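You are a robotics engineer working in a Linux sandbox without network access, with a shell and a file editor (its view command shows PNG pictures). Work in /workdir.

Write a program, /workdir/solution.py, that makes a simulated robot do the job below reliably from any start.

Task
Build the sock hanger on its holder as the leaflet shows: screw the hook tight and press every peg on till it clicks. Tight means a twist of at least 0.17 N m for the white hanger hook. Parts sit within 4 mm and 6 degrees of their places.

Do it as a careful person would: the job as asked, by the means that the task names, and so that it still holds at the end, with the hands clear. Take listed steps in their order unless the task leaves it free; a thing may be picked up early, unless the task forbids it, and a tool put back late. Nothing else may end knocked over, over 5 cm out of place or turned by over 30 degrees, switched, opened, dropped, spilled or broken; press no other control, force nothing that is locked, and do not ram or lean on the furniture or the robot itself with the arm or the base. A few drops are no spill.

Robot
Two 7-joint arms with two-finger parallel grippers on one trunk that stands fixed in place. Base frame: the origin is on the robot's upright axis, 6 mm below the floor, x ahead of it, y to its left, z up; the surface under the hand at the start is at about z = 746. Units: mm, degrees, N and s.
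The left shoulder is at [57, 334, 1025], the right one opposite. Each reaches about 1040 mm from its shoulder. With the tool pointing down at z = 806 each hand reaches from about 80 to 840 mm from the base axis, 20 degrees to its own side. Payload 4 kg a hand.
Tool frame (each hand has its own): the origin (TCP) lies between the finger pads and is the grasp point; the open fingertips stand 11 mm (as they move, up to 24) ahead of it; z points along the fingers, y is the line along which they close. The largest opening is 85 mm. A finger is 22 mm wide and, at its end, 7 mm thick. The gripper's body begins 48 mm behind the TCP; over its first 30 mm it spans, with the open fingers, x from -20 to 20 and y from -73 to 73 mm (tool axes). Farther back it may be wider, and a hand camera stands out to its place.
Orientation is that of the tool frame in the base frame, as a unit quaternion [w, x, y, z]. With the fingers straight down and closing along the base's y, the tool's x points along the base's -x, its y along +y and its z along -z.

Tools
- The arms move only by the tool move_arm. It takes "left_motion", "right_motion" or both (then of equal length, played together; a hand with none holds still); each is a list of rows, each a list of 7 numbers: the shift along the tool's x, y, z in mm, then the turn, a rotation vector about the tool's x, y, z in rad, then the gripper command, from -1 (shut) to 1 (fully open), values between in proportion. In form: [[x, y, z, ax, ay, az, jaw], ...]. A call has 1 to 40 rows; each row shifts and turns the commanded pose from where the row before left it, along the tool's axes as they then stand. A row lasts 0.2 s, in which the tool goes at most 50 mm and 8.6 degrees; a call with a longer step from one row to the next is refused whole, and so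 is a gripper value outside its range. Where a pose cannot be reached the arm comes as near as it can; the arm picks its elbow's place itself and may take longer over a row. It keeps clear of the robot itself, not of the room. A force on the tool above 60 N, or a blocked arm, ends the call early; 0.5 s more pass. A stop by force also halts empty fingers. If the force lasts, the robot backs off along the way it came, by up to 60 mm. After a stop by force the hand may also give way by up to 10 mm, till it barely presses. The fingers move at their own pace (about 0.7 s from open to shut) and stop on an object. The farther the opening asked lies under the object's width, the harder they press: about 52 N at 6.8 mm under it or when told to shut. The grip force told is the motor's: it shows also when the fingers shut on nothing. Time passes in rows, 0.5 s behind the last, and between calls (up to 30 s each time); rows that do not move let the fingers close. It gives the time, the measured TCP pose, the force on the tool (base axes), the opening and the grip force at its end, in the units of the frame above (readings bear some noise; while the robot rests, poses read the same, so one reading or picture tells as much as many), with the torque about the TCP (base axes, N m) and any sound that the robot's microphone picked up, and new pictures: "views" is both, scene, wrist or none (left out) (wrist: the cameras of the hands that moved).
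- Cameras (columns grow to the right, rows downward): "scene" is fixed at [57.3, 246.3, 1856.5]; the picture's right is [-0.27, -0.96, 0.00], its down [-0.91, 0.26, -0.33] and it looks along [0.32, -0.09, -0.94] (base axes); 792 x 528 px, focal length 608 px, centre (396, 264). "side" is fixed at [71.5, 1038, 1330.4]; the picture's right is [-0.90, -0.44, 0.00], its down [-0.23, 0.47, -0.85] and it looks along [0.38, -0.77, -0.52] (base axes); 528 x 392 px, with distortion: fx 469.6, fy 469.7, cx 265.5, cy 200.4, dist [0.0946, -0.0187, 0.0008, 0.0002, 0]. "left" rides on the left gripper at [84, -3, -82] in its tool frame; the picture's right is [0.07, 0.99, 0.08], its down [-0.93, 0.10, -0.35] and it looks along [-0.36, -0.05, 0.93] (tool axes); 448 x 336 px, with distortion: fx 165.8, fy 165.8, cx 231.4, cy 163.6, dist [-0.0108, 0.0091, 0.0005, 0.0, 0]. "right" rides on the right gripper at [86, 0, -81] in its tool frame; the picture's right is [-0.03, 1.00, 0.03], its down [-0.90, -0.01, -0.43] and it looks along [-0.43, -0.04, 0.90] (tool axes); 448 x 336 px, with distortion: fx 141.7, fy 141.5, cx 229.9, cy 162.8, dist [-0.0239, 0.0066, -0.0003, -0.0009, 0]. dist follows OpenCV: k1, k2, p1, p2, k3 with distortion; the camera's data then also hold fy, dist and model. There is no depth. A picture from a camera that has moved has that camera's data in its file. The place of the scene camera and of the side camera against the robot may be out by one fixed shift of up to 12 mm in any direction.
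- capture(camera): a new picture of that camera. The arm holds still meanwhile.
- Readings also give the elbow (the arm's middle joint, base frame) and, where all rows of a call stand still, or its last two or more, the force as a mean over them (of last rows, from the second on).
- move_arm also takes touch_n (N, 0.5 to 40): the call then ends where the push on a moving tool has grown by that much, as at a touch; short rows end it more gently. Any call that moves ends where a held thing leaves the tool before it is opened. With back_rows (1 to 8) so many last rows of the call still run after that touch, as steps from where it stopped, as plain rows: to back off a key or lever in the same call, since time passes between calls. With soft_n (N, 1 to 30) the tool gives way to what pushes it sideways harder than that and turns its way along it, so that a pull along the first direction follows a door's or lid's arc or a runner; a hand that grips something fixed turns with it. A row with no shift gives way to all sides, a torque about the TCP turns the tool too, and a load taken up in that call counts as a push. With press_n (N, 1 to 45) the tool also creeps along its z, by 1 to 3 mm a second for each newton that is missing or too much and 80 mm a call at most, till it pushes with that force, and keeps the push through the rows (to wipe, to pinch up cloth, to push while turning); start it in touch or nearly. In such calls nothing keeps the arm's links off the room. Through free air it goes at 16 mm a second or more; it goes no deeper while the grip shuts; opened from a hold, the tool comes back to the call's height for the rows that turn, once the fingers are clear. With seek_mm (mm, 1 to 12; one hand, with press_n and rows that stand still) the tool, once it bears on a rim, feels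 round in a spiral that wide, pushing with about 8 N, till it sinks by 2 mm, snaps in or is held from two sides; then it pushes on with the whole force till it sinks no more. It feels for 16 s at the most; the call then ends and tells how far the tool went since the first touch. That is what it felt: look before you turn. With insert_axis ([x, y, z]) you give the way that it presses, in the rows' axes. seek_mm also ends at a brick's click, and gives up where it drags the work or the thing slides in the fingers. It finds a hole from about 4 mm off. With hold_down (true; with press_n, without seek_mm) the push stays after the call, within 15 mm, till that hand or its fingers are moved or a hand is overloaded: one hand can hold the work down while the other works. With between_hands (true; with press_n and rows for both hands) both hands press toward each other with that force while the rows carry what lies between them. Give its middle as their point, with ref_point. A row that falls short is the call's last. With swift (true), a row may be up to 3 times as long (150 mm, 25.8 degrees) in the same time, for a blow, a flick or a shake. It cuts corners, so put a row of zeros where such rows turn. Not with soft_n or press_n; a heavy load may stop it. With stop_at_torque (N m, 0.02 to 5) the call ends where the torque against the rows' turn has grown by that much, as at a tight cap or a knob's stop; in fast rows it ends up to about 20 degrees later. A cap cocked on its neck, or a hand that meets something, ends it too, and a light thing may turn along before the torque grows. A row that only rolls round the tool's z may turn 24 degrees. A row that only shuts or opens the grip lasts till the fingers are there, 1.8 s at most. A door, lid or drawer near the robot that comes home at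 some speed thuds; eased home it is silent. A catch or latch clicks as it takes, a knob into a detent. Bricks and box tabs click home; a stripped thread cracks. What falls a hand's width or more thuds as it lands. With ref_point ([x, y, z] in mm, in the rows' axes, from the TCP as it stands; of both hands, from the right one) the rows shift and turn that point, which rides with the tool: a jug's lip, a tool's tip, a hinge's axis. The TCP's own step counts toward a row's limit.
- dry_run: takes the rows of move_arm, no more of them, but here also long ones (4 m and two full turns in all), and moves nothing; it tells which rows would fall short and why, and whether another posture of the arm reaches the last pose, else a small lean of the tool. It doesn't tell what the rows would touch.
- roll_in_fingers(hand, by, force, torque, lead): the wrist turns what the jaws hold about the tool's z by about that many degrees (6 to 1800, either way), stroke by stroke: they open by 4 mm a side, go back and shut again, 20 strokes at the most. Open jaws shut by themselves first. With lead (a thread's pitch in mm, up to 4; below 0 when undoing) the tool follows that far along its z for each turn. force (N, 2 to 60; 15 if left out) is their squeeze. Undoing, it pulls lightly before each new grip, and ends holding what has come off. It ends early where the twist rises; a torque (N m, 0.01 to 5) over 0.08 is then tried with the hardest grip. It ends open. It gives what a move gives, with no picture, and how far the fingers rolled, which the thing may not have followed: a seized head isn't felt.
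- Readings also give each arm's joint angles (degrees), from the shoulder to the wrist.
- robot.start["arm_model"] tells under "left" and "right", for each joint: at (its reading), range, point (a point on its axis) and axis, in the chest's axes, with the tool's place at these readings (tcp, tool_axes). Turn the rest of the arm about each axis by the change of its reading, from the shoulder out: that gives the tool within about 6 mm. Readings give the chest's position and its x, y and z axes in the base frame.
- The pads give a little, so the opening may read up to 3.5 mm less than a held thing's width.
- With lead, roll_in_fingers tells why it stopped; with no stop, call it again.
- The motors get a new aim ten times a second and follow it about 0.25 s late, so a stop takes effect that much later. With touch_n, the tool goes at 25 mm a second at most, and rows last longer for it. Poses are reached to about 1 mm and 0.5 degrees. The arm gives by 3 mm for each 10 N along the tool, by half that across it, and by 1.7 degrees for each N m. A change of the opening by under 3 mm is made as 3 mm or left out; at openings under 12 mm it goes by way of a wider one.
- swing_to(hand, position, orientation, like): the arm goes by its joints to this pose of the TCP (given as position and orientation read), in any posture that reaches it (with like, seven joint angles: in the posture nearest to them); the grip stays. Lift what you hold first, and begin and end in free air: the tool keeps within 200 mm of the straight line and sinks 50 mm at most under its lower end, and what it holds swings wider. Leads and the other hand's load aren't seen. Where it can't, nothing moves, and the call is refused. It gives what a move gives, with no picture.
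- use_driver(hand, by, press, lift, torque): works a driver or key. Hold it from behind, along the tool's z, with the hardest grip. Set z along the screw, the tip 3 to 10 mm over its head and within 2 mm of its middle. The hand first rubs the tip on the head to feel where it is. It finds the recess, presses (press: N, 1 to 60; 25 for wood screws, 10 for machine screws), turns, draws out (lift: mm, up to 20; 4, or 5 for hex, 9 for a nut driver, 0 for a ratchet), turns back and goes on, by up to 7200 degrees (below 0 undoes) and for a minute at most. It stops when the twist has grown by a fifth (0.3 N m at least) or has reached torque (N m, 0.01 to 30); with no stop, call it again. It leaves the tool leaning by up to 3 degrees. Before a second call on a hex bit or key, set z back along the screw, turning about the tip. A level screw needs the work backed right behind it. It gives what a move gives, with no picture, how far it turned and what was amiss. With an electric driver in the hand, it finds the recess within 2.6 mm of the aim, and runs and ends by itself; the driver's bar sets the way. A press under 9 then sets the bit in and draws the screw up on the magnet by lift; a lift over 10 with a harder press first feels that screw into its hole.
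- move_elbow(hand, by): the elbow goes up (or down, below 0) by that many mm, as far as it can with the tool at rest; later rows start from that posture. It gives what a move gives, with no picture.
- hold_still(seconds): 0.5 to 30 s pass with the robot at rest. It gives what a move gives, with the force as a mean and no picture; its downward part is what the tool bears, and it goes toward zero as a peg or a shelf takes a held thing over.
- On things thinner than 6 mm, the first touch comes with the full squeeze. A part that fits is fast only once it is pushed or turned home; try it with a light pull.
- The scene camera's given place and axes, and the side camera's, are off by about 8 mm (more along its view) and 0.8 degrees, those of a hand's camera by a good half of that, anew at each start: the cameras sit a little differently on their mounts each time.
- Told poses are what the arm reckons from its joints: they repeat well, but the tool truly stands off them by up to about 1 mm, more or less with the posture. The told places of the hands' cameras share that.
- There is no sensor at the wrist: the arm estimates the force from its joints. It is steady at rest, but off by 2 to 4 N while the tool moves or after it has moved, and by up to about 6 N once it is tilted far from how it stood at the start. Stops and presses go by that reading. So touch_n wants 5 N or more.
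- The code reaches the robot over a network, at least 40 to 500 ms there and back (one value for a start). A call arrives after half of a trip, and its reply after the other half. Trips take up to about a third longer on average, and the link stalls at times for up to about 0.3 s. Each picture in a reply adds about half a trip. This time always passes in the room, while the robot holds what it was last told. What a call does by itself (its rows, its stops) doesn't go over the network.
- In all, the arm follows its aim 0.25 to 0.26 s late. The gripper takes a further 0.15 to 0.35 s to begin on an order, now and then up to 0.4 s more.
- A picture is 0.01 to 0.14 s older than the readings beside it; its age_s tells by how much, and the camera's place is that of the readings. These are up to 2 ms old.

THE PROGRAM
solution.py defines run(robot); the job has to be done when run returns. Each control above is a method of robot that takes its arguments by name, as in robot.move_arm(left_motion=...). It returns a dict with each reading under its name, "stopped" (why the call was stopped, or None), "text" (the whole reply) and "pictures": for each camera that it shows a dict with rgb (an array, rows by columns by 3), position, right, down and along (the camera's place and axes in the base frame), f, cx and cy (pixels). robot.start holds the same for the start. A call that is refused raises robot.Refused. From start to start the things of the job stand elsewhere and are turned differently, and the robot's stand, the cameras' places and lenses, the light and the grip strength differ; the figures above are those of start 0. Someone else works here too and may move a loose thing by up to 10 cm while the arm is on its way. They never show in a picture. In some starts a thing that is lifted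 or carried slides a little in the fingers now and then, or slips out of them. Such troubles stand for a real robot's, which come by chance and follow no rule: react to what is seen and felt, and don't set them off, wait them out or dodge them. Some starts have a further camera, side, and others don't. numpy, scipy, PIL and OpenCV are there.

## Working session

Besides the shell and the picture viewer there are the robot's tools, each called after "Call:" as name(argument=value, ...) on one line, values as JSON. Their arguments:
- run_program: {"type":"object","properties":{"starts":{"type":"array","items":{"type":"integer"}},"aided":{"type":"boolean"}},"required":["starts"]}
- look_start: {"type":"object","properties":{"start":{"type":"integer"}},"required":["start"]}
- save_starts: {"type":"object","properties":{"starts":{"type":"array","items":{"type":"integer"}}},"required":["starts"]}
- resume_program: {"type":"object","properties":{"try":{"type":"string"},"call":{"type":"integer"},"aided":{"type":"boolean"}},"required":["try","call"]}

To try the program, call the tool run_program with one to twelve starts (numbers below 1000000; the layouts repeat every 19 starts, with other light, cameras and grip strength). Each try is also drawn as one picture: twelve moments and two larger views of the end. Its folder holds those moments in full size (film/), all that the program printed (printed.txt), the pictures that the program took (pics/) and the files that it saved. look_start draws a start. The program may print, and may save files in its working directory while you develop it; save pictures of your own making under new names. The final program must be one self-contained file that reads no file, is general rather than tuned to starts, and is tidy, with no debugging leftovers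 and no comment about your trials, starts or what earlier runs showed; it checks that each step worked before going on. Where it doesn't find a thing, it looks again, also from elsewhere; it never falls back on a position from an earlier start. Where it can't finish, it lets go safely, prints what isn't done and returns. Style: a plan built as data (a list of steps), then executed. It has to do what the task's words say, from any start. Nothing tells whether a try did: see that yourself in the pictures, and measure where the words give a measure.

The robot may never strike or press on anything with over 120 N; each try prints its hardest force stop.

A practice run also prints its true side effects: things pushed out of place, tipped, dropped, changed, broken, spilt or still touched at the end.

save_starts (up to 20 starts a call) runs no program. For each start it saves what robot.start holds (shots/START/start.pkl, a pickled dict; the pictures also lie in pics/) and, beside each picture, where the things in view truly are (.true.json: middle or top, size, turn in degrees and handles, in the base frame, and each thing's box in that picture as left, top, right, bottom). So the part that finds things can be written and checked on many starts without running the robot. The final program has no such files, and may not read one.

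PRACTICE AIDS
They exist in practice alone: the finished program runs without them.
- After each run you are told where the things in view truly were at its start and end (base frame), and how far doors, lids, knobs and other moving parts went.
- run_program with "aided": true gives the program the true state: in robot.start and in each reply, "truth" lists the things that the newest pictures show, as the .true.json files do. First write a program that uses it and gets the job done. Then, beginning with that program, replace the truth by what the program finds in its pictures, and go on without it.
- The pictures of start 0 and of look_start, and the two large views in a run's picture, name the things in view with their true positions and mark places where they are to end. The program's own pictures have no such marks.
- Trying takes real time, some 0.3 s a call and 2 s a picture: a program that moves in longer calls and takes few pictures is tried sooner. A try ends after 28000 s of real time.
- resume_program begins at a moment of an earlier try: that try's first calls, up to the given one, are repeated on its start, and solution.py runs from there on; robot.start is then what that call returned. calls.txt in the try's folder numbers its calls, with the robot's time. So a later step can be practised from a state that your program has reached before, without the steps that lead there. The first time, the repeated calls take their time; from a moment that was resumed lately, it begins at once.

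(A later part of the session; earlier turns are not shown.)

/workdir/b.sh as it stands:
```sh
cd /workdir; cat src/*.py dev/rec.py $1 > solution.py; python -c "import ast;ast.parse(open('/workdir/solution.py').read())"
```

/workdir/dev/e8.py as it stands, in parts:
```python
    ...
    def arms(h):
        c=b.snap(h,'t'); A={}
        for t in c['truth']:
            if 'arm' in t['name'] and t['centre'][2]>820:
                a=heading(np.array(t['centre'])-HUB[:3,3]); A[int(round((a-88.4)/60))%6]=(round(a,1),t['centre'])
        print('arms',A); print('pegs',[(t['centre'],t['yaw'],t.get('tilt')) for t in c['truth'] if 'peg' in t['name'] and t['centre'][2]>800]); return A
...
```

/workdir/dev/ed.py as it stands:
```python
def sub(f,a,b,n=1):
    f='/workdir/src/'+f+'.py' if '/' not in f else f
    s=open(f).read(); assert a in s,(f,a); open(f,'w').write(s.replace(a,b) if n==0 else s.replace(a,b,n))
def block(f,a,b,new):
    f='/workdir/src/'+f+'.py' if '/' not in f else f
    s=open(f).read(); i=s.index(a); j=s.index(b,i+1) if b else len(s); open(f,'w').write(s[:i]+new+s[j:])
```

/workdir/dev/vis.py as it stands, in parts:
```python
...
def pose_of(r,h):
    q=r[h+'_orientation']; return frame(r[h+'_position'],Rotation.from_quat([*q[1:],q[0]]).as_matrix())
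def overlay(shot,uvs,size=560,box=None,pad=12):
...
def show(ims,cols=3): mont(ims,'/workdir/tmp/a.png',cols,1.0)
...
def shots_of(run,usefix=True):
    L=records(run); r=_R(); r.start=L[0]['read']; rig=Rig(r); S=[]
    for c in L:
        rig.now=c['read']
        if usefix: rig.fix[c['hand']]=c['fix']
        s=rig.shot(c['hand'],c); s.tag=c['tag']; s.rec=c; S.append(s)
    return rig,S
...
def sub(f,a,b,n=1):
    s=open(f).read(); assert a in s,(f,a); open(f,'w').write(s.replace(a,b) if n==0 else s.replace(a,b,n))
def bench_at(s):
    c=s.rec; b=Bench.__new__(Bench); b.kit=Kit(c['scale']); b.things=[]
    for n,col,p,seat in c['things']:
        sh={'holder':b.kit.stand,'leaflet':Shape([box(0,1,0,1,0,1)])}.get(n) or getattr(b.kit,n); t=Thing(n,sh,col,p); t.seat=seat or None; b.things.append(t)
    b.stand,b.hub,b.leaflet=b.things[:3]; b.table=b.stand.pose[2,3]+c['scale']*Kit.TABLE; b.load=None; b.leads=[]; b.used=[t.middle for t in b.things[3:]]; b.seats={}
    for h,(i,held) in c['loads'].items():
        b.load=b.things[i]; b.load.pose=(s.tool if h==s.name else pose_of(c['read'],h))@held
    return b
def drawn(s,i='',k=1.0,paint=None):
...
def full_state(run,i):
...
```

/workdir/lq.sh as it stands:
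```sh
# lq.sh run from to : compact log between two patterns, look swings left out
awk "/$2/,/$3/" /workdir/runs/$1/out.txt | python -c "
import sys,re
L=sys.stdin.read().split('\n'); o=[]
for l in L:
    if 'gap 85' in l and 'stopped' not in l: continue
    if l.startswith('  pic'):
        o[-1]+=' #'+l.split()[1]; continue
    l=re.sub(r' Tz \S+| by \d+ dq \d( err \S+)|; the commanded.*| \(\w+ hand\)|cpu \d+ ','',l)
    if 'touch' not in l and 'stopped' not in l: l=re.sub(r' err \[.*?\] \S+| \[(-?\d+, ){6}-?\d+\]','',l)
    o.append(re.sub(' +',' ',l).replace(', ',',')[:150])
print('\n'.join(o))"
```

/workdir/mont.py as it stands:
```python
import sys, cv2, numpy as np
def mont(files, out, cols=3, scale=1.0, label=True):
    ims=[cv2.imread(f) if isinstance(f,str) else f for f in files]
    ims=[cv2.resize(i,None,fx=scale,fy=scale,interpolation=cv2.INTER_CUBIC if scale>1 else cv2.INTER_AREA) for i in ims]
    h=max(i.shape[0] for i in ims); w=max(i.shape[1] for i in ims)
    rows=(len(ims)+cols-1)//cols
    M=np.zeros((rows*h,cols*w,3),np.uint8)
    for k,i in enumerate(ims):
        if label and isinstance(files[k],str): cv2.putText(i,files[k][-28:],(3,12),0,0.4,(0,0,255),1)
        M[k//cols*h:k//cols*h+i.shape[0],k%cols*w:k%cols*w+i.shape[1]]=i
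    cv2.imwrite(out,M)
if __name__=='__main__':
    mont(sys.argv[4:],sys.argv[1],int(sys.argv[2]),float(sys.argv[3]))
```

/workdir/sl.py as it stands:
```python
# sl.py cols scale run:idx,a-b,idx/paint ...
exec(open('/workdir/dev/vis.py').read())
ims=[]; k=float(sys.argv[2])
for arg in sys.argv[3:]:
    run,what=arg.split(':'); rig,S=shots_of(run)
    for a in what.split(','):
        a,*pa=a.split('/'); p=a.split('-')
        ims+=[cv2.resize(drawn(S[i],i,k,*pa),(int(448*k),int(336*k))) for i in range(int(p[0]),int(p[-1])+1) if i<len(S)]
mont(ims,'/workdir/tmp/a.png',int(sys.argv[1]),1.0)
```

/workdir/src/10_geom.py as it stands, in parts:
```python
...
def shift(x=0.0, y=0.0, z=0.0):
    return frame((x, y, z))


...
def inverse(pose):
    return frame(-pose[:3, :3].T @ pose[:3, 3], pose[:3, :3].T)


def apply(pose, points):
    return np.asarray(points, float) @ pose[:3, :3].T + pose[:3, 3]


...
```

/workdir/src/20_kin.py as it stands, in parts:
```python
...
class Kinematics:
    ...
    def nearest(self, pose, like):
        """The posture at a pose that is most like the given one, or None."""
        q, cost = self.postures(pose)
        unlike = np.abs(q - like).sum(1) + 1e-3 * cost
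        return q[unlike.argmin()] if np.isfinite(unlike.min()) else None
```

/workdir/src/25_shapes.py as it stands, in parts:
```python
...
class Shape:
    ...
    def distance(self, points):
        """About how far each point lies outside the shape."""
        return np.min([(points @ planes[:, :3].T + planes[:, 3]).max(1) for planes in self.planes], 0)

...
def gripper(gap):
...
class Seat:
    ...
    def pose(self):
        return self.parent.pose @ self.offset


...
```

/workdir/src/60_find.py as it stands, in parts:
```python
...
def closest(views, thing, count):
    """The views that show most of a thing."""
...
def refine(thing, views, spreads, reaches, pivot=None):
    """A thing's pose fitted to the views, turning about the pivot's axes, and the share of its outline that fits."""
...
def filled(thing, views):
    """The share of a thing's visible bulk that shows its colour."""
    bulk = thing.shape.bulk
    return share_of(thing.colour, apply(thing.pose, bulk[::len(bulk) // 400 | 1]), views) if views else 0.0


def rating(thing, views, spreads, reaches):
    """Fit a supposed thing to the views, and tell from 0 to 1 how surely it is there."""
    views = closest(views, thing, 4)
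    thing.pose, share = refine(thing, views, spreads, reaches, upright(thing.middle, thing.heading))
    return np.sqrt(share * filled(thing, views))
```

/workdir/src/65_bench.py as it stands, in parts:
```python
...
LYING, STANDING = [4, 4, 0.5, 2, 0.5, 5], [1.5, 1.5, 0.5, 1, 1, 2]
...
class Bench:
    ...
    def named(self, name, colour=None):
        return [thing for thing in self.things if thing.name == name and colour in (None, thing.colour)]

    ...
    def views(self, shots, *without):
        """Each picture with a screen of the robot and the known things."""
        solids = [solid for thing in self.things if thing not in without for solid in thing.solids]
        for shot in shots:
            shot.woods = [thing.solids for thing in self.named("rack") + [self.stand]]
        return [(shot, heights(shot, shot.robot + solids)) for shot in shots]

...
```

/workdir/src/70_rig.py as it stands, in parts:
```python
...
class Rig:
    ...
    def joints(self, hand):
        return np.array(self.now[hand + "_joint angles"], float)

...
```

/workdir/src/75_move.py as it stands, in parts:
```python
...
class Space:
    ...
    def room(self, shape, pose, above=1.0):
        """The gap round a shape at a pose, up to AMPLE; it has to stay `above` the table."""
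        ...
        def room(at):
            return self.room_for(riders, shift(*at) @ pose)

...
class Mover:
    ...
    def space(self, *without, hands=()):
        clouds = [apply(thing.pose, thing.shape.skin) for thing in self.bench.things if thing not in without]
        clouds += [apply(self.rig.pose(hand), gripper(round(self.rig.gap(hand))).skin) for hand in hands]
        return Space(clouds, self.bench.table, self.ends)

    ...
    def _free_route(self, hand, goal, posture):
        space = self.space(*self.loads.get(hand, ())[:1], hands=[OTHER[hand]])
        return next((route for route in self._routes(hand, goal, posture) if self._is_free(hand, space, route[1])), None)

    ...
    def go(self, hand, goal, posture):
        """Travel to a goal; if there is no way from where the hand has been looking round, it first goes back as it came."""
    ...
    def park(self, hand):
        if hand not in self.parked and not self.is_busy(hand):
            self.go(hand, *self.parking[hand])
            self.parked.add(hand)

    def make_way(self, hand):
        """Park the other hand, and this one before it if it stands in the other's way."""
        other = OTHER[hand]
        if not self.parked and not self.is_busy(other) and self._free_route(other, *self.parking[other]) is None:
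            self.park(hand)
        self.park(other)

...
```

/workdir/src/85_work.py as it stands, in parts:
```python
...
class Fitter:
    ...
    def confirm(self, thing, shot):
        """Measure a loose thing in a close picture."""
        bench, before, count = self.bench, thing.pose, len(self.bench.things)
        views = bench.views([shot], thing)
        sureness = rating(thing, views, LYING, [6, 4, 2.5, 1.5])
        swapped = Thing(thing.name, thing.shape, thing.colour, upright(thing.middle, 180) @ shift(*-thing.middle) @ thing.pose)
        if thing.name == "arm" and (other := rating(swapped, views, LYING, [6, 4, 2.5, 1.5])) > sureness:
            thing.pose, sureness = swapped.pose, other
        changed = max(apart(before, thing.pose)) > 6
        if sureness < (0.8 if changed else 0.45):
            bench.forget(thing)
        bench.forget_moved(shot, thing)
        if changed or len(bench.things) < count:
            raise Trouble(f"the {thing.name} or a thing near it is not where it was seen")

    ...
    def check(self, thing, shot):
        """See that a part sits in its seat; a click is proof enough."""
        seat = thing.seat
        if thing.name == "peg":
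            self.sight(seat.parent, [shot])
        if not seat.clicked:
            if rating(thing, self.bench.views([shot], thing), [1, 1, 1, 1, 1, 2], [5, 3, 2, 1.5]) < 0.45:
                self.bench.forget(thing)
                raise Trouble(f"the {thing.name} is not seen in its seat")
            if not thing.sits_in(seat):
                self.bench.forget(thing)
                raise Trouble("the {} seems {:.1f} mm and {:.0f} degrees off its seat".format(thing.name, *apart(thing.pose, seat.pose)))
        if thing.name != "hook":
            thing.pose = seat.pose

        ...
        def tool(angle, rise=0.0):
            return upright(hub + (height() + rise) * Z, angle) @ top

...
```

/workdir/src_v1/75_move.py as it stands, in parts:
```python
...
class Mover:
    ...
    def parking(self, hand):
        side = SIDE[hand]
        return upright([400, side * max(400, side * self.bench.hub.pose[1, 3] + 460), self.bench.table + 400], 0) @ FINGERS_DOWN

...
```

```bash
cd /workdir; awk '/fit arm 6 0/,/fit arm 6 3/' runs/036_start109/out.txt | cut -c1-175 | grep -v "^  pic"
```

```text
STEP fit arm 6 0 cpu 69 call 139
 > choose left at [757.7, 331.7, 760.6] to [606.8, -28.3, 846.1] hub tilt 12 w 8
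  361 move l [672  22 914] err [0.1, 0.4, 0.5] 0.0 F[-0.2, -0.2, 0.1] Tz 0.02 gap 19.6 
  362 move l [672  22 949] err [-0.2, -0.4, 0.6] 0.2 F[-0.2, -1.2, 0.6] Tz 0.05 gap 19.6 
  362-368 swing l [778 329 859] by 105 dq 1 err 1.1 gap 19.6 [-1, 57, 0, 50, -3, 61, 11] 
  370 move l [778 329 824] err [0.5, -0.4, 1.1] 0.3 F[-0.5, 0.7, 1.3] Tz -0.11 gap 19.6 
 > confirm true[0.4, -0.6, -0.5] 0 t0 [-0.5, -0.7, -0.1, 0.0, 0.1, -0.0] q0.90 [0.1, 0.0, 0.0, -0.0, -0.0, -0.1] q0.73
  373 move l [778 329 778] err [0.5, -0.5, 0.6] 0.3 F[-0.1, 1.4, 1.5] Tz -0.12 gap 19.6 touch_n=9 
  375 move l [779 329 779] err [-0.1, 0.1, -0.1] 0.0 F[-0.3, 1.4, 1.4] Tz -0.13 gap 8.8 
  378 move l [779 329 829] err [-0.6, 0.0, 0.4] 0.0 F[0.3, -0.1, 0.8] Tz -0.15 gap 8.8 touch_n=10 
  379 move l [778 329 899] err [0.0, 0.8, -0.2] 0.0 F[-0.2, -0.4, 0.9] Tz 0.02 gap 8.8 
  379-382 swing l [568 -57 961] by 93 dq 55 err 261.0 gap 0.0 [43, 48, 0, 49, 12, 81, -81] stopped (left hand): the held thing left the tool; the commanded pose is now the mea
Could not fit arm 6 yet: the left hand was stopped: stopped (left hand): the held thing left the tool; the commanded pose is now the measured one
  384 move l [722 150 965] err [1.5, 3.2, 0.8] 0.4 F[-0.4, 0.6, -0.8] Tz -0.12 gap 0.0 
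STEP fit arm 6 1 cpu 70 call 150
  386 move l [724 153 966] err [0.0, 0.0, -0.3] 0.0 F[-0.5, 0.5, -0.8] Tz -0.12 gap 84.8 
  386-394 swing l [726 257 943] by 148 dq 4 err 0.3 gap 84.8 [-9, 67, 0, 24, -36, 100, 122] 
  394-399 swing l [616 223 942] by 83 dq 1 err 0.3 gap 84.8 [-3, 26, 0, 108, -58, 30, 91] 
  399-405 swing l [546 116 898] by 96 dq 0 err 0.4 gap 84.8 [20, 33, 0, 92, -9, 48, -4] 
  405-411 swing l [612  76 977] by 96 dq 2 err 0.7 gap 84.8 [43, 39, 0, 76, 42, 66, -100] 
  412 move l [612  76 942] err [-0.1, 0.0, -0.4] 0.1 F[-1.0, -0.9, 0.8] Tz -0.06 gap 84.8 
  412-416 swing l [664  62 961] by 55 dq 2 err 0.8 gap 84.8 [38, 52, 0, 48, 32, 81, -157] 
 > search_round [701.3, 146.8, 838.9] [] arm true[-1.8, 0.8, -1.2] 0 t90 False
 > choose left at [704.2, 137.7, 754.7] to [552.2, -91.0, 977.6] holder tilt 90 w 17
  432 move l [664  62 961] err [-0.1, -0.1, 0.4] 0.0 F[-0.9, -1.2, 0.8] Tz -0.04 gap 28.4 
  432-440 swing l [670 141 864] by 137 dq 1 err 0.6 gap 28.4 [17, 54, 0, 54, 0, 72, -20] 
  441 move l [670 141 829] err [-0.7, 0.7, -0.7] 0.4 F[-0.5, -0.2, -0.4] Tz -0.13 gap 28.4 
  444 move l [670 141 775] err [-0.0, 0.1, 0.1] 0.3 F[-1.2, -0.2, 0.2] Tz 0.06 gap 28.4 touch_n=11 
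  446 move l [670 141 776] err [0.1, 0.0, 0.3] 0.0 F[-0.4, 0.0, 0.4] Tz 0.07 gap 13.6 
  450 move l [670 141 833] err [0.2, -0.7, -0.3] 0.3 F[-0.4, 0.3, 0.9] Tz -0.1 gap 13.6 touch_n=11 
  452 move l [ 670  140 1043] err [0.0, 1.6, 0.1] 0.0 F[-0.4, 0.6, 0.3] Tz 0.04 gap 13.6 
  452-456 swing(2,) l [643 136 997] by 38 dq 1 err 0.5 gap 13.6 [31, 52, 0, 41, 26, 96, 18] 
  456-459 swing(2,) l [ 638   98 1009] by 37 dq 2 err 0.8 gap 13.6 [45, 52, 0, 56, 52, 90, 55] 
  452-459 swing l [ 638   98 1009] by 75 dq 2 err 0.8 gap 13.6 [45, 52, 0, 56, 52, 90, 55] 
  459-465 swing l [ 531 -194 1054] by 75 dq 2 err 0.6 gap 13.6 [73, 52, 0, 86, 104, 77, 131] 
  466 move l [ 531 -194  984] err [-0.3, -0.2, 0.1] 0.4 F[1.3, 0.4, 2.7] Tz -0.25 gap 13.6 
  468 move r [ 400 -478 1146] err [0.4, 0.3, -0.3] 0.2 F[-0.7, 0.9, 1.1] Tz -0.09 gap 85.0 
  468-473 swing r [ 450 -137 1108] by 82 dq 11 err 0.6 gap 85.0 [46, 3, 0, 102, 32, 61, -58] 
  475 move r [ 450 -137 1142] err [0.4, 0.2, -0.3] 0.1 F[0.3, -0.7, 0.4] Tz -0.05 gap 85.0 
  475-479 swing r [ 441 -203 1095] by 60 dq 1 err 0.7 gap 85.0 [17, 4, 0, 94, -2, 70, 6] 
  479-482 swing r [ 494 -249 1141] by 60 dq 2 err 0.9 gap 85.0 [-13, 7, 0, 92, -35, 74, 65] 
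  484 move r [ 494 -249 1106] err [-0.1, -0.4, 0.6] 0.3 F[0.2, 0.4, 1.9] Tz -0.18 gap 85.0 
  484-488 swing r [ 548 -301 1061] by 54 dq 1 err 0.6 gap 85.0 [-25, 36, 0, 77, -48, 95, 123] 
 > choose right at [554.3, -159.5, 990.6] to [606.8, -28.3, 846.1] hub tilt 0 w 8
  491 move r [ 548 -302 1060] err [0.0, 0.2, 0.0] 0.0 F[-0.2, -1.7, 2.0] Tz -0.27 gap 19.2 
  492 move r [ 548 -301 1096] err [0.0, 0.8, 0.0] 0.2 F[-2.0, -0.5, 1.6] Tz -0.5 gap 19.2 
  492-496 swing r [ 555 -134 1122] by 50 dq 0 err 0.8 gap 19.2 [21, 32, 0, 49, 0, 99, 68] 
  497 move r [ 555 -134 1052] err [-0.2, -0.8, 0.2] 0.4 F[-0.2, -0.3, 0.2] Tz -0.09 gap 19.2 
 > confirm true[-1.0, 0.9, -0.7] 0 t0 [0.4, -0.2, 0.1, -0.2, -0.1, -0.0] q0.92 [0.0, 0.3, 0.0, -0.7, -0.0, 0.0] q0.66
  500 move r [ 554 -134 1007] err [0.2, -0.3, 0.4] 0.4 F[-1.4, 0.1, 1.4] Tz -0.11 gap 19.2 touch_n=9 
  502 move r [ 555 -134 1007] err [0.0, 0.0, 0.0] 0.0 F[-0.3, 0.3, 1.0] Tz -0.15 gap 8.8 
  503 move l [ 531 -194  984] err [-0.2, -0.0, 0.4] 0.3 F[0.7, -0.9, 3.2] Tz -0.09 gap 35.1 
  506 move l [ 446 -192  984] err [-0.1, 0.3, 0.7] 0.2 F[0.9, -0.7, 3.8] Tz -0.22 gap 35.1 
  508 move r [ 555 -134 1057] err [0.6, 0.0, 0.4] 0.0 F[-0.4, 0.7, -0.6] Tz -0.08 gap 8.8 touch_n=10 
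Could not fit arm 6 yet: no free way for the left hand
  510 move r [ 555 -134 1079] err [-0.5, 0.0, 0.0] 0.1 F[-1.2, 0.8, -1.3] Tz -0.12 gap 8.8 touch_n=10 
Could not fit arm 6 yet: no free way for the left hand
  511 move r [ 555 -134 1079] err [0.0, -0.1, -0.3] 0.1 F[-1.1, 0.5, -1.3] Tz -0.11 gap 8.8 touch_n=10 
Could not fit arm 6 yet: no free way for the left hand
  512 move r [ 555 -134 1079] err [0.0, 0.0, -0.2] 0.0 F[-1.2, 0.7, -1.2] Tz -0.11 gap 8.8 touch_n=10 
Could not fit arm 6 yet: no free way for the left hand
  513 move r [ 555 -134 1079] err [-0.1, -0.2, 0.5] 0.0 F[-1.1, 0.8, -1.7] Tz -0.11 gap 8.8 touch_n=10 
Could not fit arm 6 yet: no free way for the left hand
  514 move r [ 555 -134 1079] err [0.0, 0.0, 0.0] 0.0 F[-1.0, 1.0, -1.6] Tz -0.11 gap 8.8 touch_n=10 
Could not fit arm 6 yet: no free way for the left hand
  515 move r [ 555 -134 1079] err [0.0, 0.0, 0.0] 0.0 F[-1.0, 0.9, -1.6] Tz -0.12 gap 8.8 touch_n=10 
Could not fit arm 6 yet: no free way for the left hand
  516 move r [ 555 -134 1079] err [0.0, 0.0, 0.0] 0.0 F[-1.0, 0.7, -1.5] Tz -0.11 gap 8.8 touch_n=10 
  530 move r [ 555 -134  679] err [-2.6, -0.6, 109.9] 0.2 F[-0.3, 0.1, 1.2] Tz -0.06 gap 8.8 touch_n=6 stopped in row 20 (right hand): the force on
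  532 move r [ 552 -135  789] err [0.0, 0.0, 0.0] 0.0 F[-0.1, 0.1, 0.4] Tz -0.06 gap 19.6 
  534 move r [ 552 -135  834] err [0.2, -0.1, -0.2] 0.0 F[-0.2, -0.8, 1.6] Tz -0.03 gap 19.6 
Not done: fit arm 6; set the hook on the hub; screw the hook tight; square the hanger for the inner pegs; press on inner peg 1; press on inner peg 2; press on inner peg 3; pre
```

```bash
cd /workdir; python - <<'EOF'
import sys; sys.path.insert(0,'dev')
from ed import *
sub('75_move','''"""Park the other hand, and this one before it if it stands in the other's way."""''','''"""Park the other hand; if this one stands in its way, this one steps aside first."""''')
sub('75_move','''            self.park(hand)
        self.park(other)''','''            self.go(hand, *self.parking[hand])
        self.park(other)''')
EOF
sed -n '30,60p' dev/vis.py; sh lq.sh 036_start107 'fit arm 3 0' 'fit arm 4' | cut -c1-140
```

```text
    return rig,S
def pic(s,i=''):
    m=np.clip(s.rgb,0,255).astype(np.uint8)[...,::-1].copy(); cv2.putText(m,f'{i} {s.tag}',(3,12),0,0.45,(0,0,255),1); return m
def calibrated(run):
    rig,S=shots_of(run); cal=pickle.load(open(f'/workdir/runs/{run}/cal.pkl','rb'))
    for s in S:
        if s.name in cal: s.pose=s.told@cal[s.name][2]
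    return rig,S,cal['left'][0],(cal['left'][1]+cal['right'][1])/2
def tri(obs):
    A=np.zeros((3,3)); b=np.zeros(3)
    for s,uv in obs:
        d=s.rays(np.array(uv,float)); M=np.eye(3)-np.outer(d,d); A+=M; b+=M@s.pose[:3,3]
    return np.linalg.solve(A,b)
RUNS=[r.split('/')[-2] for r in sorted(glob.glob('/workdir/runs/*/cal.pkl'))]
def best_shots(S,p,n):
    ok=[s for s in S if s.name in HANDS and s.shows(s.project(p),15) and lookup(heights(s,s.robot),s.project(p))==0]
    return sorted(ok,key=lambda s:np.linalg.norm(s.local(p)))[:n]
def around(s,p,r,size,uvs=()):
    u=s.project(p); w=r*s.focal[0]/s.local(p)[2]; return overlay(s,list(uvs),size=size,box=[u-w,u+w],pad=0)
def sub(f,a,b,n=1):
    s=open(f).read(); assert a in s,(f,a); open(f,'w').write(s.replace(a,b) if n==0 else s.replace(a,b,n))
def bench_at(s):
    c=s.rec; b=Bench.__new__(Bench); b.kit=Kit(c['scale']); b.things=[]
    for n,col,p,seat in c['things']:
        sh={'holder':b.kit.stand,'leaflet':Shape([box(0,1,0,1,0,1)])}.get(n) or getattr(b.kit,n); t=Thing(n,sh,col,p); t.seat=seat or None; b.things.append(t)
    b.stand,b.hub,b.leaflet=b.things[:3]; b.table=b.stand.pose[2,3]+c['scale']*Kit.TABLE; b.load=None; b.leads=[]; b.used=[t.middle for t in b.things[3:]]; b.seats={}
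    for h,(i,held) in c['loads'].items():
        b.load=b.things[i]; b.load.pose=(s.tool if h==s.name else pose_of(c['read'],h))@held
    return b
def drawn(s,i='',k=1.0,paint=None):
    m=np.clip(s.rgb,0,255).astype(np.uint8)[...,::-1].copy()
STEP fit arm 3 0 call 73
 > choose left at [588.0,261.4,740.7] to [465.2,74.6,816.2] hub tilt 0 w 7
 228 move l [475 122 888] F[0.9,3.7,0.8] gap 18.3 
 230 move l [475 122 923] F[0.2,2.7,-1.0] gap 18.3 
 230-235 swing l [610 267 803] gap 18.3  #30
 > confirm true[-18.1,-58.9,-1.5] 165 t0 [0.0,0.0,0.0,0.0,0.0,0.0] q0.00 [0.0,0.0,0.0,0.0,0.0,0.0] q0.00
Could not fit arm 3 yet: the arm or a thing near it is not where it was seen
 237 move l [611 268 848] F[-0.2,2.3,-2.0] gap 18.3 
STEP fit arm 3 1 call 78 #31 #32 #33 #34
 > search_round [588.0,261.4,740.7] [('arm','teal',1)] hook true[0.0,0.4,1.3] -158 t94 False #35 #36 #37 #38
 > take_stock []
 > choose left at [589.7,323.3,740.9] to [466.9,57.8,816.2] hub tilt 0 w 7
 299 move l [426 502 998] F[1.0,1.6,1.5] gap 18.1 
 299-306 swing l [567 324 803] gap 18.1  #39
 > confirm true[-0.6,-0.1,-0.9] -0 t0 [1.8,-0.2,0.0,0.1,-0.0,-0.0] q0.42 [0.0,-0.0,0.0,0.2,0.0,-2.7] q0.23
 309 move l [569 324 758] err [2.2,0.6,8.9] 0.3 F[1.0,2.4,0.8] gap 18.1 touch_n=9 stopped in row 11: the force on 
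Could not fit arm 3 yet: the left hand was stopped: stopped in row 11: the force on the tool changed by as much as was asked
 311 move l [571 324 812] F[-0.1,2.9,1.4] gap 18.1 
STEP fit arm 3 2 call 105 #40 #41 #42 #43
 > search_round [591.6,323.1,740.9] [('arm','teal',1)] arm true[-0.2,-0.6,-0.4] 0 t0 False #44 #45 #46 #47
 > take_stock []
 > choose left at [590.6,323.2,740.7] to [466.9,57.8,816.2] hub tilt 12 w 7
 384 move l [423 492 998] F[0.6,2.3,0.6] gap 18.8 
 384-396 swing l [573 324 805] gap 18.8  #48
 > confirm true[-0.4,-0.2,-0.6] -0 t0 [0.8,0.0,-0.0,0.2,0.0,-0.2] q0.34 [7.1,-0.1,-0.1,-0.0,-0.1,-0.6] q0.25
 399 move l [574 324 760] err [1.8,0.6,6.5] 0.1 F[-1.3,2.3,2.8] gap 18.8 touch_n=9 stopped in row 11: the force on 
Could not fit arm 3 yet: the left hand was stopped: stopped in row 11: the force on the tool changed by as much as was asked
 401 move l [576 324 811] F[-0.9,1.6,-0.6] gap 18.8 
STEP fit arm 3 3 call 130 #49 #50 #51 #52
 > search_round [591.4,323.2,740.6] [('arm','teal',1)] arm true[-0.2,-0.6,-0.4] -1 t0 False #53 #54 #55 #56
 > take_stock []
 > choose left at [590.5,323.1,740.6] to [466.9,57.8,816.2] hub tilt 0 w 7
 475 move l [427 495 998] F[2.0,2.9,-0.1] gap 18.3 
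 475-484 swing l [578 324 803] gap 18.3  #57
 > confirm true[-0.7,-0.0,-0.6] -0 t0 [1.2,0.0,-0.0,0.0,0.0,0.2] q0.44 [0.0,-0.1,0.0,-0.0,-0.0,-0.5] q0.28
 487 move l [580 324 758] err [-1.1,-0.3,-0.7] 0.3 F[0.5,1.4,1.7] gap 18.3 touch_n=9 
 488 move l [578 323 757] F[0.3,1.3,2.0] gap 7.6 
 492 move l [579 323 808] err [0.4,0.8,0.2] 0.0 F[0.3,1.0,1.2] gap 7.6 touch_n=10 
 494 move l [579 324 878] F[0.7,2.3,1.0] gap 7.6 
 494-499 swing l [428 30 928] gap 7.6 
 500 move l [428 30 893] F[1.7,3.1,0.6] gap 7.6 
 502 move l [428 30 873] F[0.7,2.6,1.6] gap 7.6  #58
 > sight_load true[-0.8,-0.6,-0.9] -0 t1 [0.3,-0.2,0.0,-0.0,0.3,0.1] q0.90
 > sight [-0.6,-0.8,0.3] q0.99
 507 move l [428 29 838] err [0.6,-0.2,4.9] 0.4 F[2.0,2.4,1.9] gap 7.6 touch_n=6 stopped in row 19: the force on 
 > lower True [-0.5,0.6,0.1,0.1,0.3,0.1]
 508 move l [429 28 843] F[1.8,2.4,1.4] gap 18.3 
 510 move l [429 28 888] F[1.1,1.5,0.3] gap 18.3  #59
 > check true[-0.6,1.6,-0.1] -0 t0 [0.2,-0.3,0.1,-0.1,0.1,-0.1] q0.98
STEP fit arm 4 0 call 166
```

```bash
cd /workdir; python sl.py 3 1.0 036_start107:39,48,57; sed -n '60,90p' dev/vis.py; grep -B7 -A2 "Could not fit arm 6" runs/036_start113/out.txt | cut -c1-170;  grep -B9 -A6 "Could not fit arm 5" runs/036_start114/out.txt | cut -c1-170; grep -B12 "Could not set" runs/036_start112/out.txt | cut -c1-170
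```

```text
    m=np.clip(s.rgb,0,255).astype(np.uint8)[...,::-1].copy()
    b=bench_at(s) if 'things' in s.rec else None
    if paint:
        if b: b.views([s])
        m=(np.dstack([s.paint(paint)]*3)*255).astype(np.uint8)
    k*=448/m.shape[1]; m=cv2.resize(m,None,fx=k,fy=k,interpolation=cv2.INTER_CUBIC)
    for t in (b.things[3:] if b else []):
        try: P,N=in_sight(s,*outline(s,t.solids),b.views([s],t)[0][1])
        except Exception: continue
        for u in s.project(P)[::3]: cv2.circle(m,tuple(int(x) for x in (u+.5)*k),0 if k<1.3 else 1,(0,0,255),-1)
    cv2.putText(m,f'{i} {s.tag}',(3,12),0,0.45,(0,0,255),1); return m
def state(run,i=-1):
    rig,S=shots_of(run); s=S[i]; b=bench_at(s); rig.now=s.rec['read']; rig.aim={h:rig.pose(h) for h in HANDS}
    H=[x for x in S if x.tag=='look' and 'things' not in x.rec]
    for x in H: x.pose=x.told@rig.fix[x.name]
    b.leaflet,b.face=find_leaflet(H,b.stand.pose[:3,3],b.table); b.things[2]=b.leaflet
    return rig,S,b,Mover(rig,b)
def full_state(run,i):
    rig,S,b,m=state(run,i); b.used=[t.middle for t in bench_at([s for s in S if 'things' in s.rec][0]).things[3:]]
    b.seats={"teal":[Seat(b.hub,b.kit.arm_seat(k)) for k in range(6)],"plastic":[Seat(b.hub,upright(8.5*b.kit.scale*Z,y)) for y in range(0,360,20)]}
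    cols=peg_colours([s for s in S if s.tag=='look' and 'things' not in s.rec],b.face)
    for kind in('arm','hook','peg'):
        if kind=='peg' and all(a.seat for a in b.named('arm')):
            for pin,c in enumerate(cols): b.seats[c]=[Seat(a,b.kit.peg_seat(pin)) for a in b.named('arm')]
        for t in b.named(kind):
            if t.seat: t.seat=min(b.free_seats(t.colour),key=lambda s:sum(apart(s.pose,t.pose))); t.seat.clicked=kind=='peg'
    return rig,S,b,m
  521 move l [474 -98 898] err [-0.4, 0.5, -0.4] 0.0 F[1.5, -0.3, -1.8] Tz 0.08 gap 19.2 
  522 move l [474 -98 933] err [-0.1, 0.2, 0.0] 0.1 F[1.0, -0.4, -1.7] Tz 0.17 gap 19.2 
  522-532 swing l [519 291 839] by 165 dq 0 err 0.8 gap 19.2 [4, 35, 0, 99, -2, 46, 29] 
  533 move l [519 291 804] err [-0.7, -0.1, 0.0] 0.3 F[1.5, -0.2, -3.0] Tz 0.05 gap 19.2 
  pic 52 hover
 > confirm true[-3.1, 8.0, -6.5] -180 t90 [2.7, -2.1, -0.0, -1.3, 0.0, 0.8] q0.41 [0.0, 0.1, -0.0, 0.3, -0.0, 0.2] q0.41
  536 move l [518 294 759] err [0.2, -0.5, 4.2] 0.4 F[0.5, -1.0, 0.1] Tz 0.07 gap 19.2 touch_n=9 stopped in row 11 (left hand): the force on 
Could not fit arm 6 yet: the left hand was stopped: stopped in row 11 (left hand): the force on the tool changed by as much as was asked; the commanded pose now lies on t
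  539 move l [518 293 808] err [-0.7, 0.3, 0.0] 0.0 F[1.6, -0.7, -0.5] Tz -0.05 gap 19.2 
STEP fit arm 6 1 cpu 90 call 182
  pic 44 hover
 > confirm true[-74.1, 0.7, 0.2] -0 t0 [-0.3, -0.1, -0.0, 1.0, -0.0, 0.2] q0.46 [1.0, 0.1, 0.0, 0.6, -0.0, -0.6] q0.35
  386 move l [622 330 773] err [1.3, 0.6, 0.4] 0.5 F[-1.0, -0.1, 0.8] Tz 0.0 gap 19.2 touch_n=9 
  388 move l [624 331 774] err [-0.2, -0.1, -0.4] 0.0 F[-1.2, -0.2, 0.8] Tz 0.01 gap 8.4 
  391 move l [624 331 823] err [0.4, 0.0, 0.7] 0.1 F[-2.8, 0.1, 1.7] Tz -0.14 gap 8.4 touch_n=10 
  392 move l [624 331 894] err [-1.2, 0.6, 0.7] 0.0 F[-0.9, 0.6, 0.4] Tz 0.08 gap 8.4 
  392-394 swing l [508 188 918] by 32 dq 2 err 0.7 gap 8.4 [18, 29, 0, 93, 0, 58, 134] 
  396 move l [508 188 898] err [0.8, -0.7, 5.7] 0.8 F[-0.5, -1.5, 12.4] Tz 0.06 gap 8.4 
  397 move l [508 188 898] err [0.8, -0.8, 5.6] 0.9 F[0.1, -1.1, 23.2] Tz 0.0 gap 8.4 
Could not fit arm 5 yet: the left hand meets something
  400 move l [509 187 953] err [-2.1, 0.5, -11.4] 1.8 F[-1.2, -1.4, 0.3] Tz -0.02 gap 8.4 touch_n=10 
  400-402 swing l [624 331 858] by 31 dq 0 err 0.9 gap 8.4 [-14, 47, -27, 76, 22, 62, 157] 
  403 move l [623 331 823] err [-0.2, -0.3, 0.1] 0.2 F[0.1, -1.3, 0.7] Tz -0.02 gap 8.4 
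  410 move l [623 331 768] err [0.0, -0.1, 5.1] 0.2 F[-0.7, 0.8, 1.9] Tz 0.06 gap 8.4 touch_n=6 stopped in row 28 (left hand): the force on 
 > lower True [-0.1, -0.1, 0.3, 0.0, 0.2, 0.0]
  411 move l [624 331 774] err [0.0, 0.0, 0.0] 0.1 F[-0.6, 0.6, 1.1] Tz 0.06 gap 19.2 
  408-411 swing l [ 415   54 1074] by 47 dq 2 err 0.5 gap 8.3 [81, 28, 0, 128, 88, 84, 24] 
  413 move l [ 415   54 1004] err [-0.6, 0.2, -0.2] 0.2 F[-1.8, 0.0, 0.5] Tz -0.02 gap 8.3 
  415 move l [415  54 969] err [-0.8, 0.7, 0.0] 0.1 F[-3.2, 0.3, 3.0] Tz -0.05 gap 8.3 
  pic 45 sight_load
 > sight_load true[1.1, -0.1, 0.3] 179 t0 [0.1, 0.3, -0.0, -0.0, 0.1, -0.3] q0.81
 > sight  [0.5, 0.8, 1.3] q0.81
  418 move l [415  53 949] err [-0.8, 0.2, 5.4] 0.2 F[-3.0, 1.0, 2.6] Tz -0.3 gap 8.3 touch_n=6 stopped in row 11 (left hand): the force on 
 > lower True [-1.1, 0.2, 0.3, -0.1, 0.2, -0.0]
  420 move l [414  54 955] err [0.9, -0.2, -0.1] 0.0 F[-3.0, 1.9, 1.0] Tz -0.38 gap 19.5 
  422 move l [ 415   54 1000] err [0.6, -0.1, -0.4] 0.0 F[-3.6, 1.0, 0.4] Tz -0.31 gap 19.5 
  pic 46 place
 > check true[0.5, -0.4, 0.0] -179 t0 [0.7, -0.3, 0.1, -0.0, -0.3, -0.6] q0.77
Could not set the hook on the hub yet: the hook is not seen in its seat
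```

View /workdir/tmp/a.png

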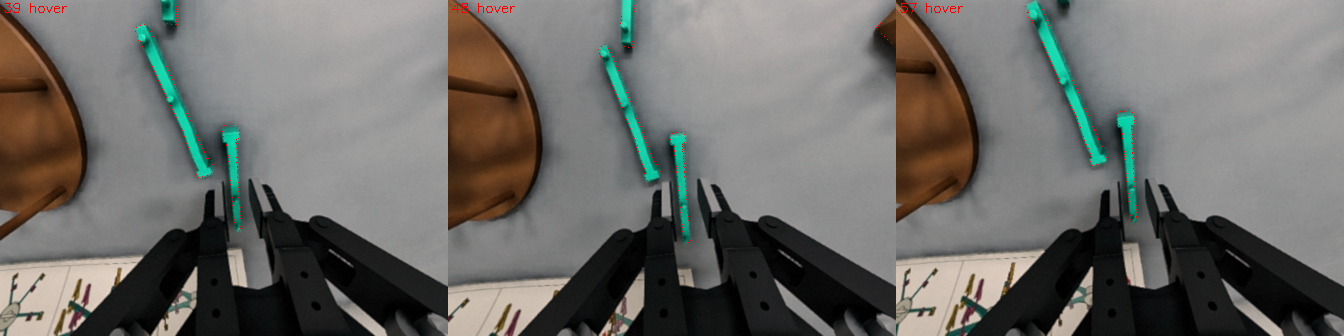

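```bash
cd /workdir; cat > tmp/k5.py <<'EOF'
exec(open('/workdir/dev/vis.py').read())
R=[]
for d in sorted(glob.glob('/workdir/runs/03[456]_*')):
    run=d.split('/')[-1]; rig,S=shots_of(run)
    L=open(d+'/out.txt').read().split('\n'); o=[]
    for a,b_ in zip(L,L[1:]):
        if a.startswith('  pic') and '> confirm' in b_:
            s=S[int(a.split()[1])]; b=bench_at(s)
            loose=[t for t in b.things[3:] if not t.seat and t.name!='rack']
            p=s.tool[:3,3]-45*Z+s.tool[:3,2]*15
            t=min(loose,key=lambda t:t.shape.distance(apply(inverse(t.pose),p[None]))[0])
            if t.name=='peg': continue
            v=b.views([s],t); r=rating(t,v,LYING,[6,4,2.5,1.5]); f=filled(t,closest(v,t,4))
            c=[x for x in s.rec['truth'] if t.name in x['name']]
            e=min([np.linalg.norm(x['centre']-t.middle) for x in c] or [-1])
            R.append((t.name,r,f,e,run[9:],int(a.split()[1])))
pickle.dump(R,open('/workdir/tmp/k5.pk','wb'))
for n in('arm','hook'):
    g=[x for x in R if x[0]==n and 0<=x[3]<3.5]
    print(n,len(g),'rating',np.percentile([x[1] for x in g],[0,2,5,25,50]),'filled',np.percentile([x[2] for x in g],[0,2,5,25,50]))
    for x in R:
        if x[0]==n and (x[3]>=3.5 and x[1]>0.2 or x[1]<0.68 and x[3]<3.5): print('  ',np.array(x[1:4]),x[4:])
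EOF
OMP_NUM_THREADS=1 python tmp/k5.py
```

```text
arm 224 rating [0.57 0.66 0.76 0.88 0.93] filled [0.79 0.95 0.98 1.   1.  ]
   [0.66 1.   0.22] ('103', 24)
   [0.66 1.   0.45] ('103', 32)
   [0.57 1.   0.23] ('107', 24)
   [0.64 1.   1.07] ('107', 39)
   [0.58 1.   0.8 ] ('107', 48)
   [0.66 1.   0.9 ] ('107', 57)
   [0.67 1.   1.81] ('107', 66)
   [ 0.55  0.74 10.74] ('113', 52)
   [ 0.51  0.57 74.05] ('114', 44)
hook 34 rating [0.82 0.83 0.83 0.9  0.93] filled [0.73 0.75 0.77 0.88 0.95]
```

```bash
cd /workdir; cat > tmp/k6.py <<'EOF'
exec(open('/workdir/dev/vis.py').read())
o=[]
for d in sorted(glob.glob('/workdir/runs/03[456]_*')):
    run=d.split('/')[-1]; rig,S=shots_of(run)
    for i,s in enumerate(S):
        if s.tag=='place' and any(t[0]=='hook' and t[3] for t in s.rec['things']):
            b=bench_at(s); t=b.named('hook')[0]; v=b.views([s],t); r=rating(t,v,[1,1,1,1,1,2],[5,3,2,1.5]); f=filled(t,v)
            o.append(f'{run[9:]}:{r*r/f:.2f}/{f:.2f}')
            if run.endswith('112'): show([drawn(s,i),drawn(s,i,paint='plastic')],2)
            break
print(*o)
EOF
OMP_NUM_THREADS=1 python tmp/k6.py
```

```text
76:0.85/0.80 77:0.82/0.79 78:0.89/0.81 81:0.96/1.00 84:0.71/0.69 88:0.78/0.84 89:0.81/0.53 90:0.78/0.62 91:0.81/0.94 92:0.74/0.97 93:0.73/0.02 100:0.90/0.97 101:0.96/0.83 102:0.82/0.70 104:0.98/0.99 81:0.96/1.00 89:0.71/0.49 94:0.63/0.48 95:0.91/0.92 96:0.74/0.81 97:0.94/0.94 98:0.94/0.83 99:0.91/0.68 103:0.66/0.45 105:0.86/0.84 106:0.88/1.00 107:0.85/0.92 108:0.79/0.74 110:0.72/0.95 111:0.84/0.94 112:0.67/0.25 113:0.73/0.61 114:0.94/0.83 115:0.80/0.81
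```

View /workdir/tmp/a.png

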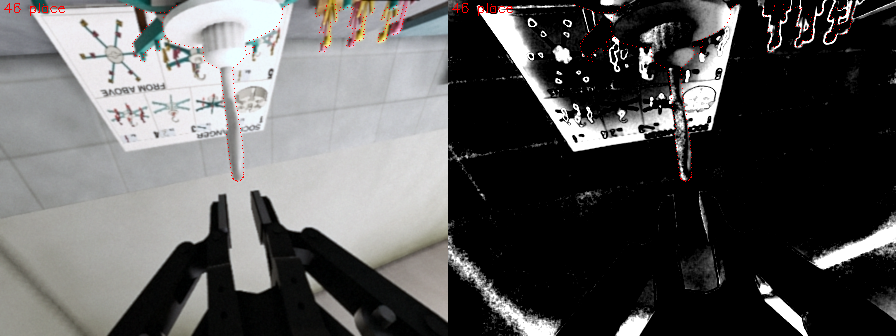

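```bash
cd /workdir; python - <<'EOF'
import sys; sys.path.insert(0,'dev')
from ed import *
sub('85_work','''            if rating(thing, self.bench.views([shot], thing), [1, 1, 1, 1, 1, 2], [5, 3, 2, 1.5]) < 0.45:
''','''            thing.pose, share = refine(thing, self.bench.views([shot], thing), [1, 1, 1, 1, 1, 2], [5, 3, 2, 1.5])
            if share < 0.35:
''')
sub('85_work','''        if sureness < (0.8 if changed else 0.45):''','''        if sureness < (0.8 if changed else 0.45) or thing.name == "arm" and filled(thing, views) < 0.75:''')
EOF
cat > tmp/k7.py <<'EOF'
exec(open('/workdir/dev/vis.py').read())
rig,S,b,m=full_state('036_start107',39); s=S[39]
t=min(b.named('arm'),key=lambda t:np.linalg.norm(t.middle-[590,323,740]))
for dz in(0,-30,-36,-45): print(dz,m.space(t).room(gripper(18),shift(z=dz)@s.tool))
for x in s.rec['truth']:
    if 'arm' in x['name']: print(np.array(x['centre']),x['yaw'],min(np.linalg.norm(a.middle-x['centre']) for a in b.named('arm')).round(1))
rig,S,b,m=full_state('036_start109',-1); s=S[-1]
def put(h,pose):
    q=rig.arms[h].nearest(pose,rig.joints(h)); x,y,z,w=Rotation.from_matrix(pose[:3,:3]).as_quat()
    rig.now[h+'_position']=pose[:3,3]; rig.now[h+'_orientation']=[w,x,y,z]; rig.now[h+'_joint angles']=q; rig.aim[h]=pose
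arm=[a for a in b.named('arm') if not a.seat][0]
m.loads={'right':(arm,inverse(shift(z=-45)@rig.pose('right'))@arm.pose)}
put('left',rig.pose('left')@shift(z=-85)); put('right',shift(z=5)@rig.pose('right')); rig.now['left_finger_gap']=35
print(m._free_route('left',*m.parking['left']) is not None, m._free_route('right',*m.parking['right']) is not None)
put('right',m.parking['right'][0]); print(m._free_route('left',*m.parking['left']) is not None)
EOF
OMP_NUM_THREADS=1 python tmp/k7.py
```

```text
0 25.0
-30 1.5096049719056737
-36 1.6452243724720006
-45 1.6152455853900278
[472. 145. 826.] 96.0 0.4
[389. 303. 740.] -12.0 0.5
[347. 382. 740.] 16.0 0.9
[508. 284. 740.] -167.0 0.7
[591. 323. 740.] -1.0 1.6
[489. -10. 826.] -84.0 0.5
False True
True
```

```bash
cd /workdir; cat tmp/x5.py; grep -h "left the tool\|left the fingers" runs/03[2456]*/out.txt | grep -c "^Could"; grep -l "left the tool" runs/03[456]*/out.txt | wc -l
```

```text
import os
SN=int(os.getcwd().split('start')[-1]); RNG=np.random.default_rng(SN); _place=Fitter.place
if SN%19==1: TWIST=0.5
def place_(self,c):
    if JOB.attempt or SN%19==1 or RNG.uniform()>{'arm':.17,'hook':.5,'peg':.2}[c.thing.name]: return _place(self,c)
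    rig,h=self.rig,c.hand; goal=strokes(c.thing.name,self.tool_for(h,c.seat.pose))[0]
    for _ in range(19):
        u=RNG.uniform(0,1.2); p=between(rig.aim[h],goal,min(u,1)); p[2,3]=goal[2,3]
        if self.mover.space(c.thing).room(c.thing.shape,p@self.mover.loads[h][1])>10 and self.mover.best(h,[p])[1]<3: break
    self.mover.approach(h,p); rig.grip(h,45); rig.stay(h,6); rig.grip(h,SHUT); rig.capture(h)
    raise Trouble('FORCED')
Fitter.place=place_
def run(robot):
    try: _run(robot)
    except Exception: print('CRASH',traceback.format_exc()[-900:].replace('\n',' | '))
    _out.write(open('out.txt').read().split('\n')[-2][:60]+'\n')
19
9
```

```bash
cd /workdir; sed -i '/TWIST=0.5/d; s/ or SN%19==1//' tmp/x5.py; sh b.sh tmp/x5.py
```

```text
(no output)
```

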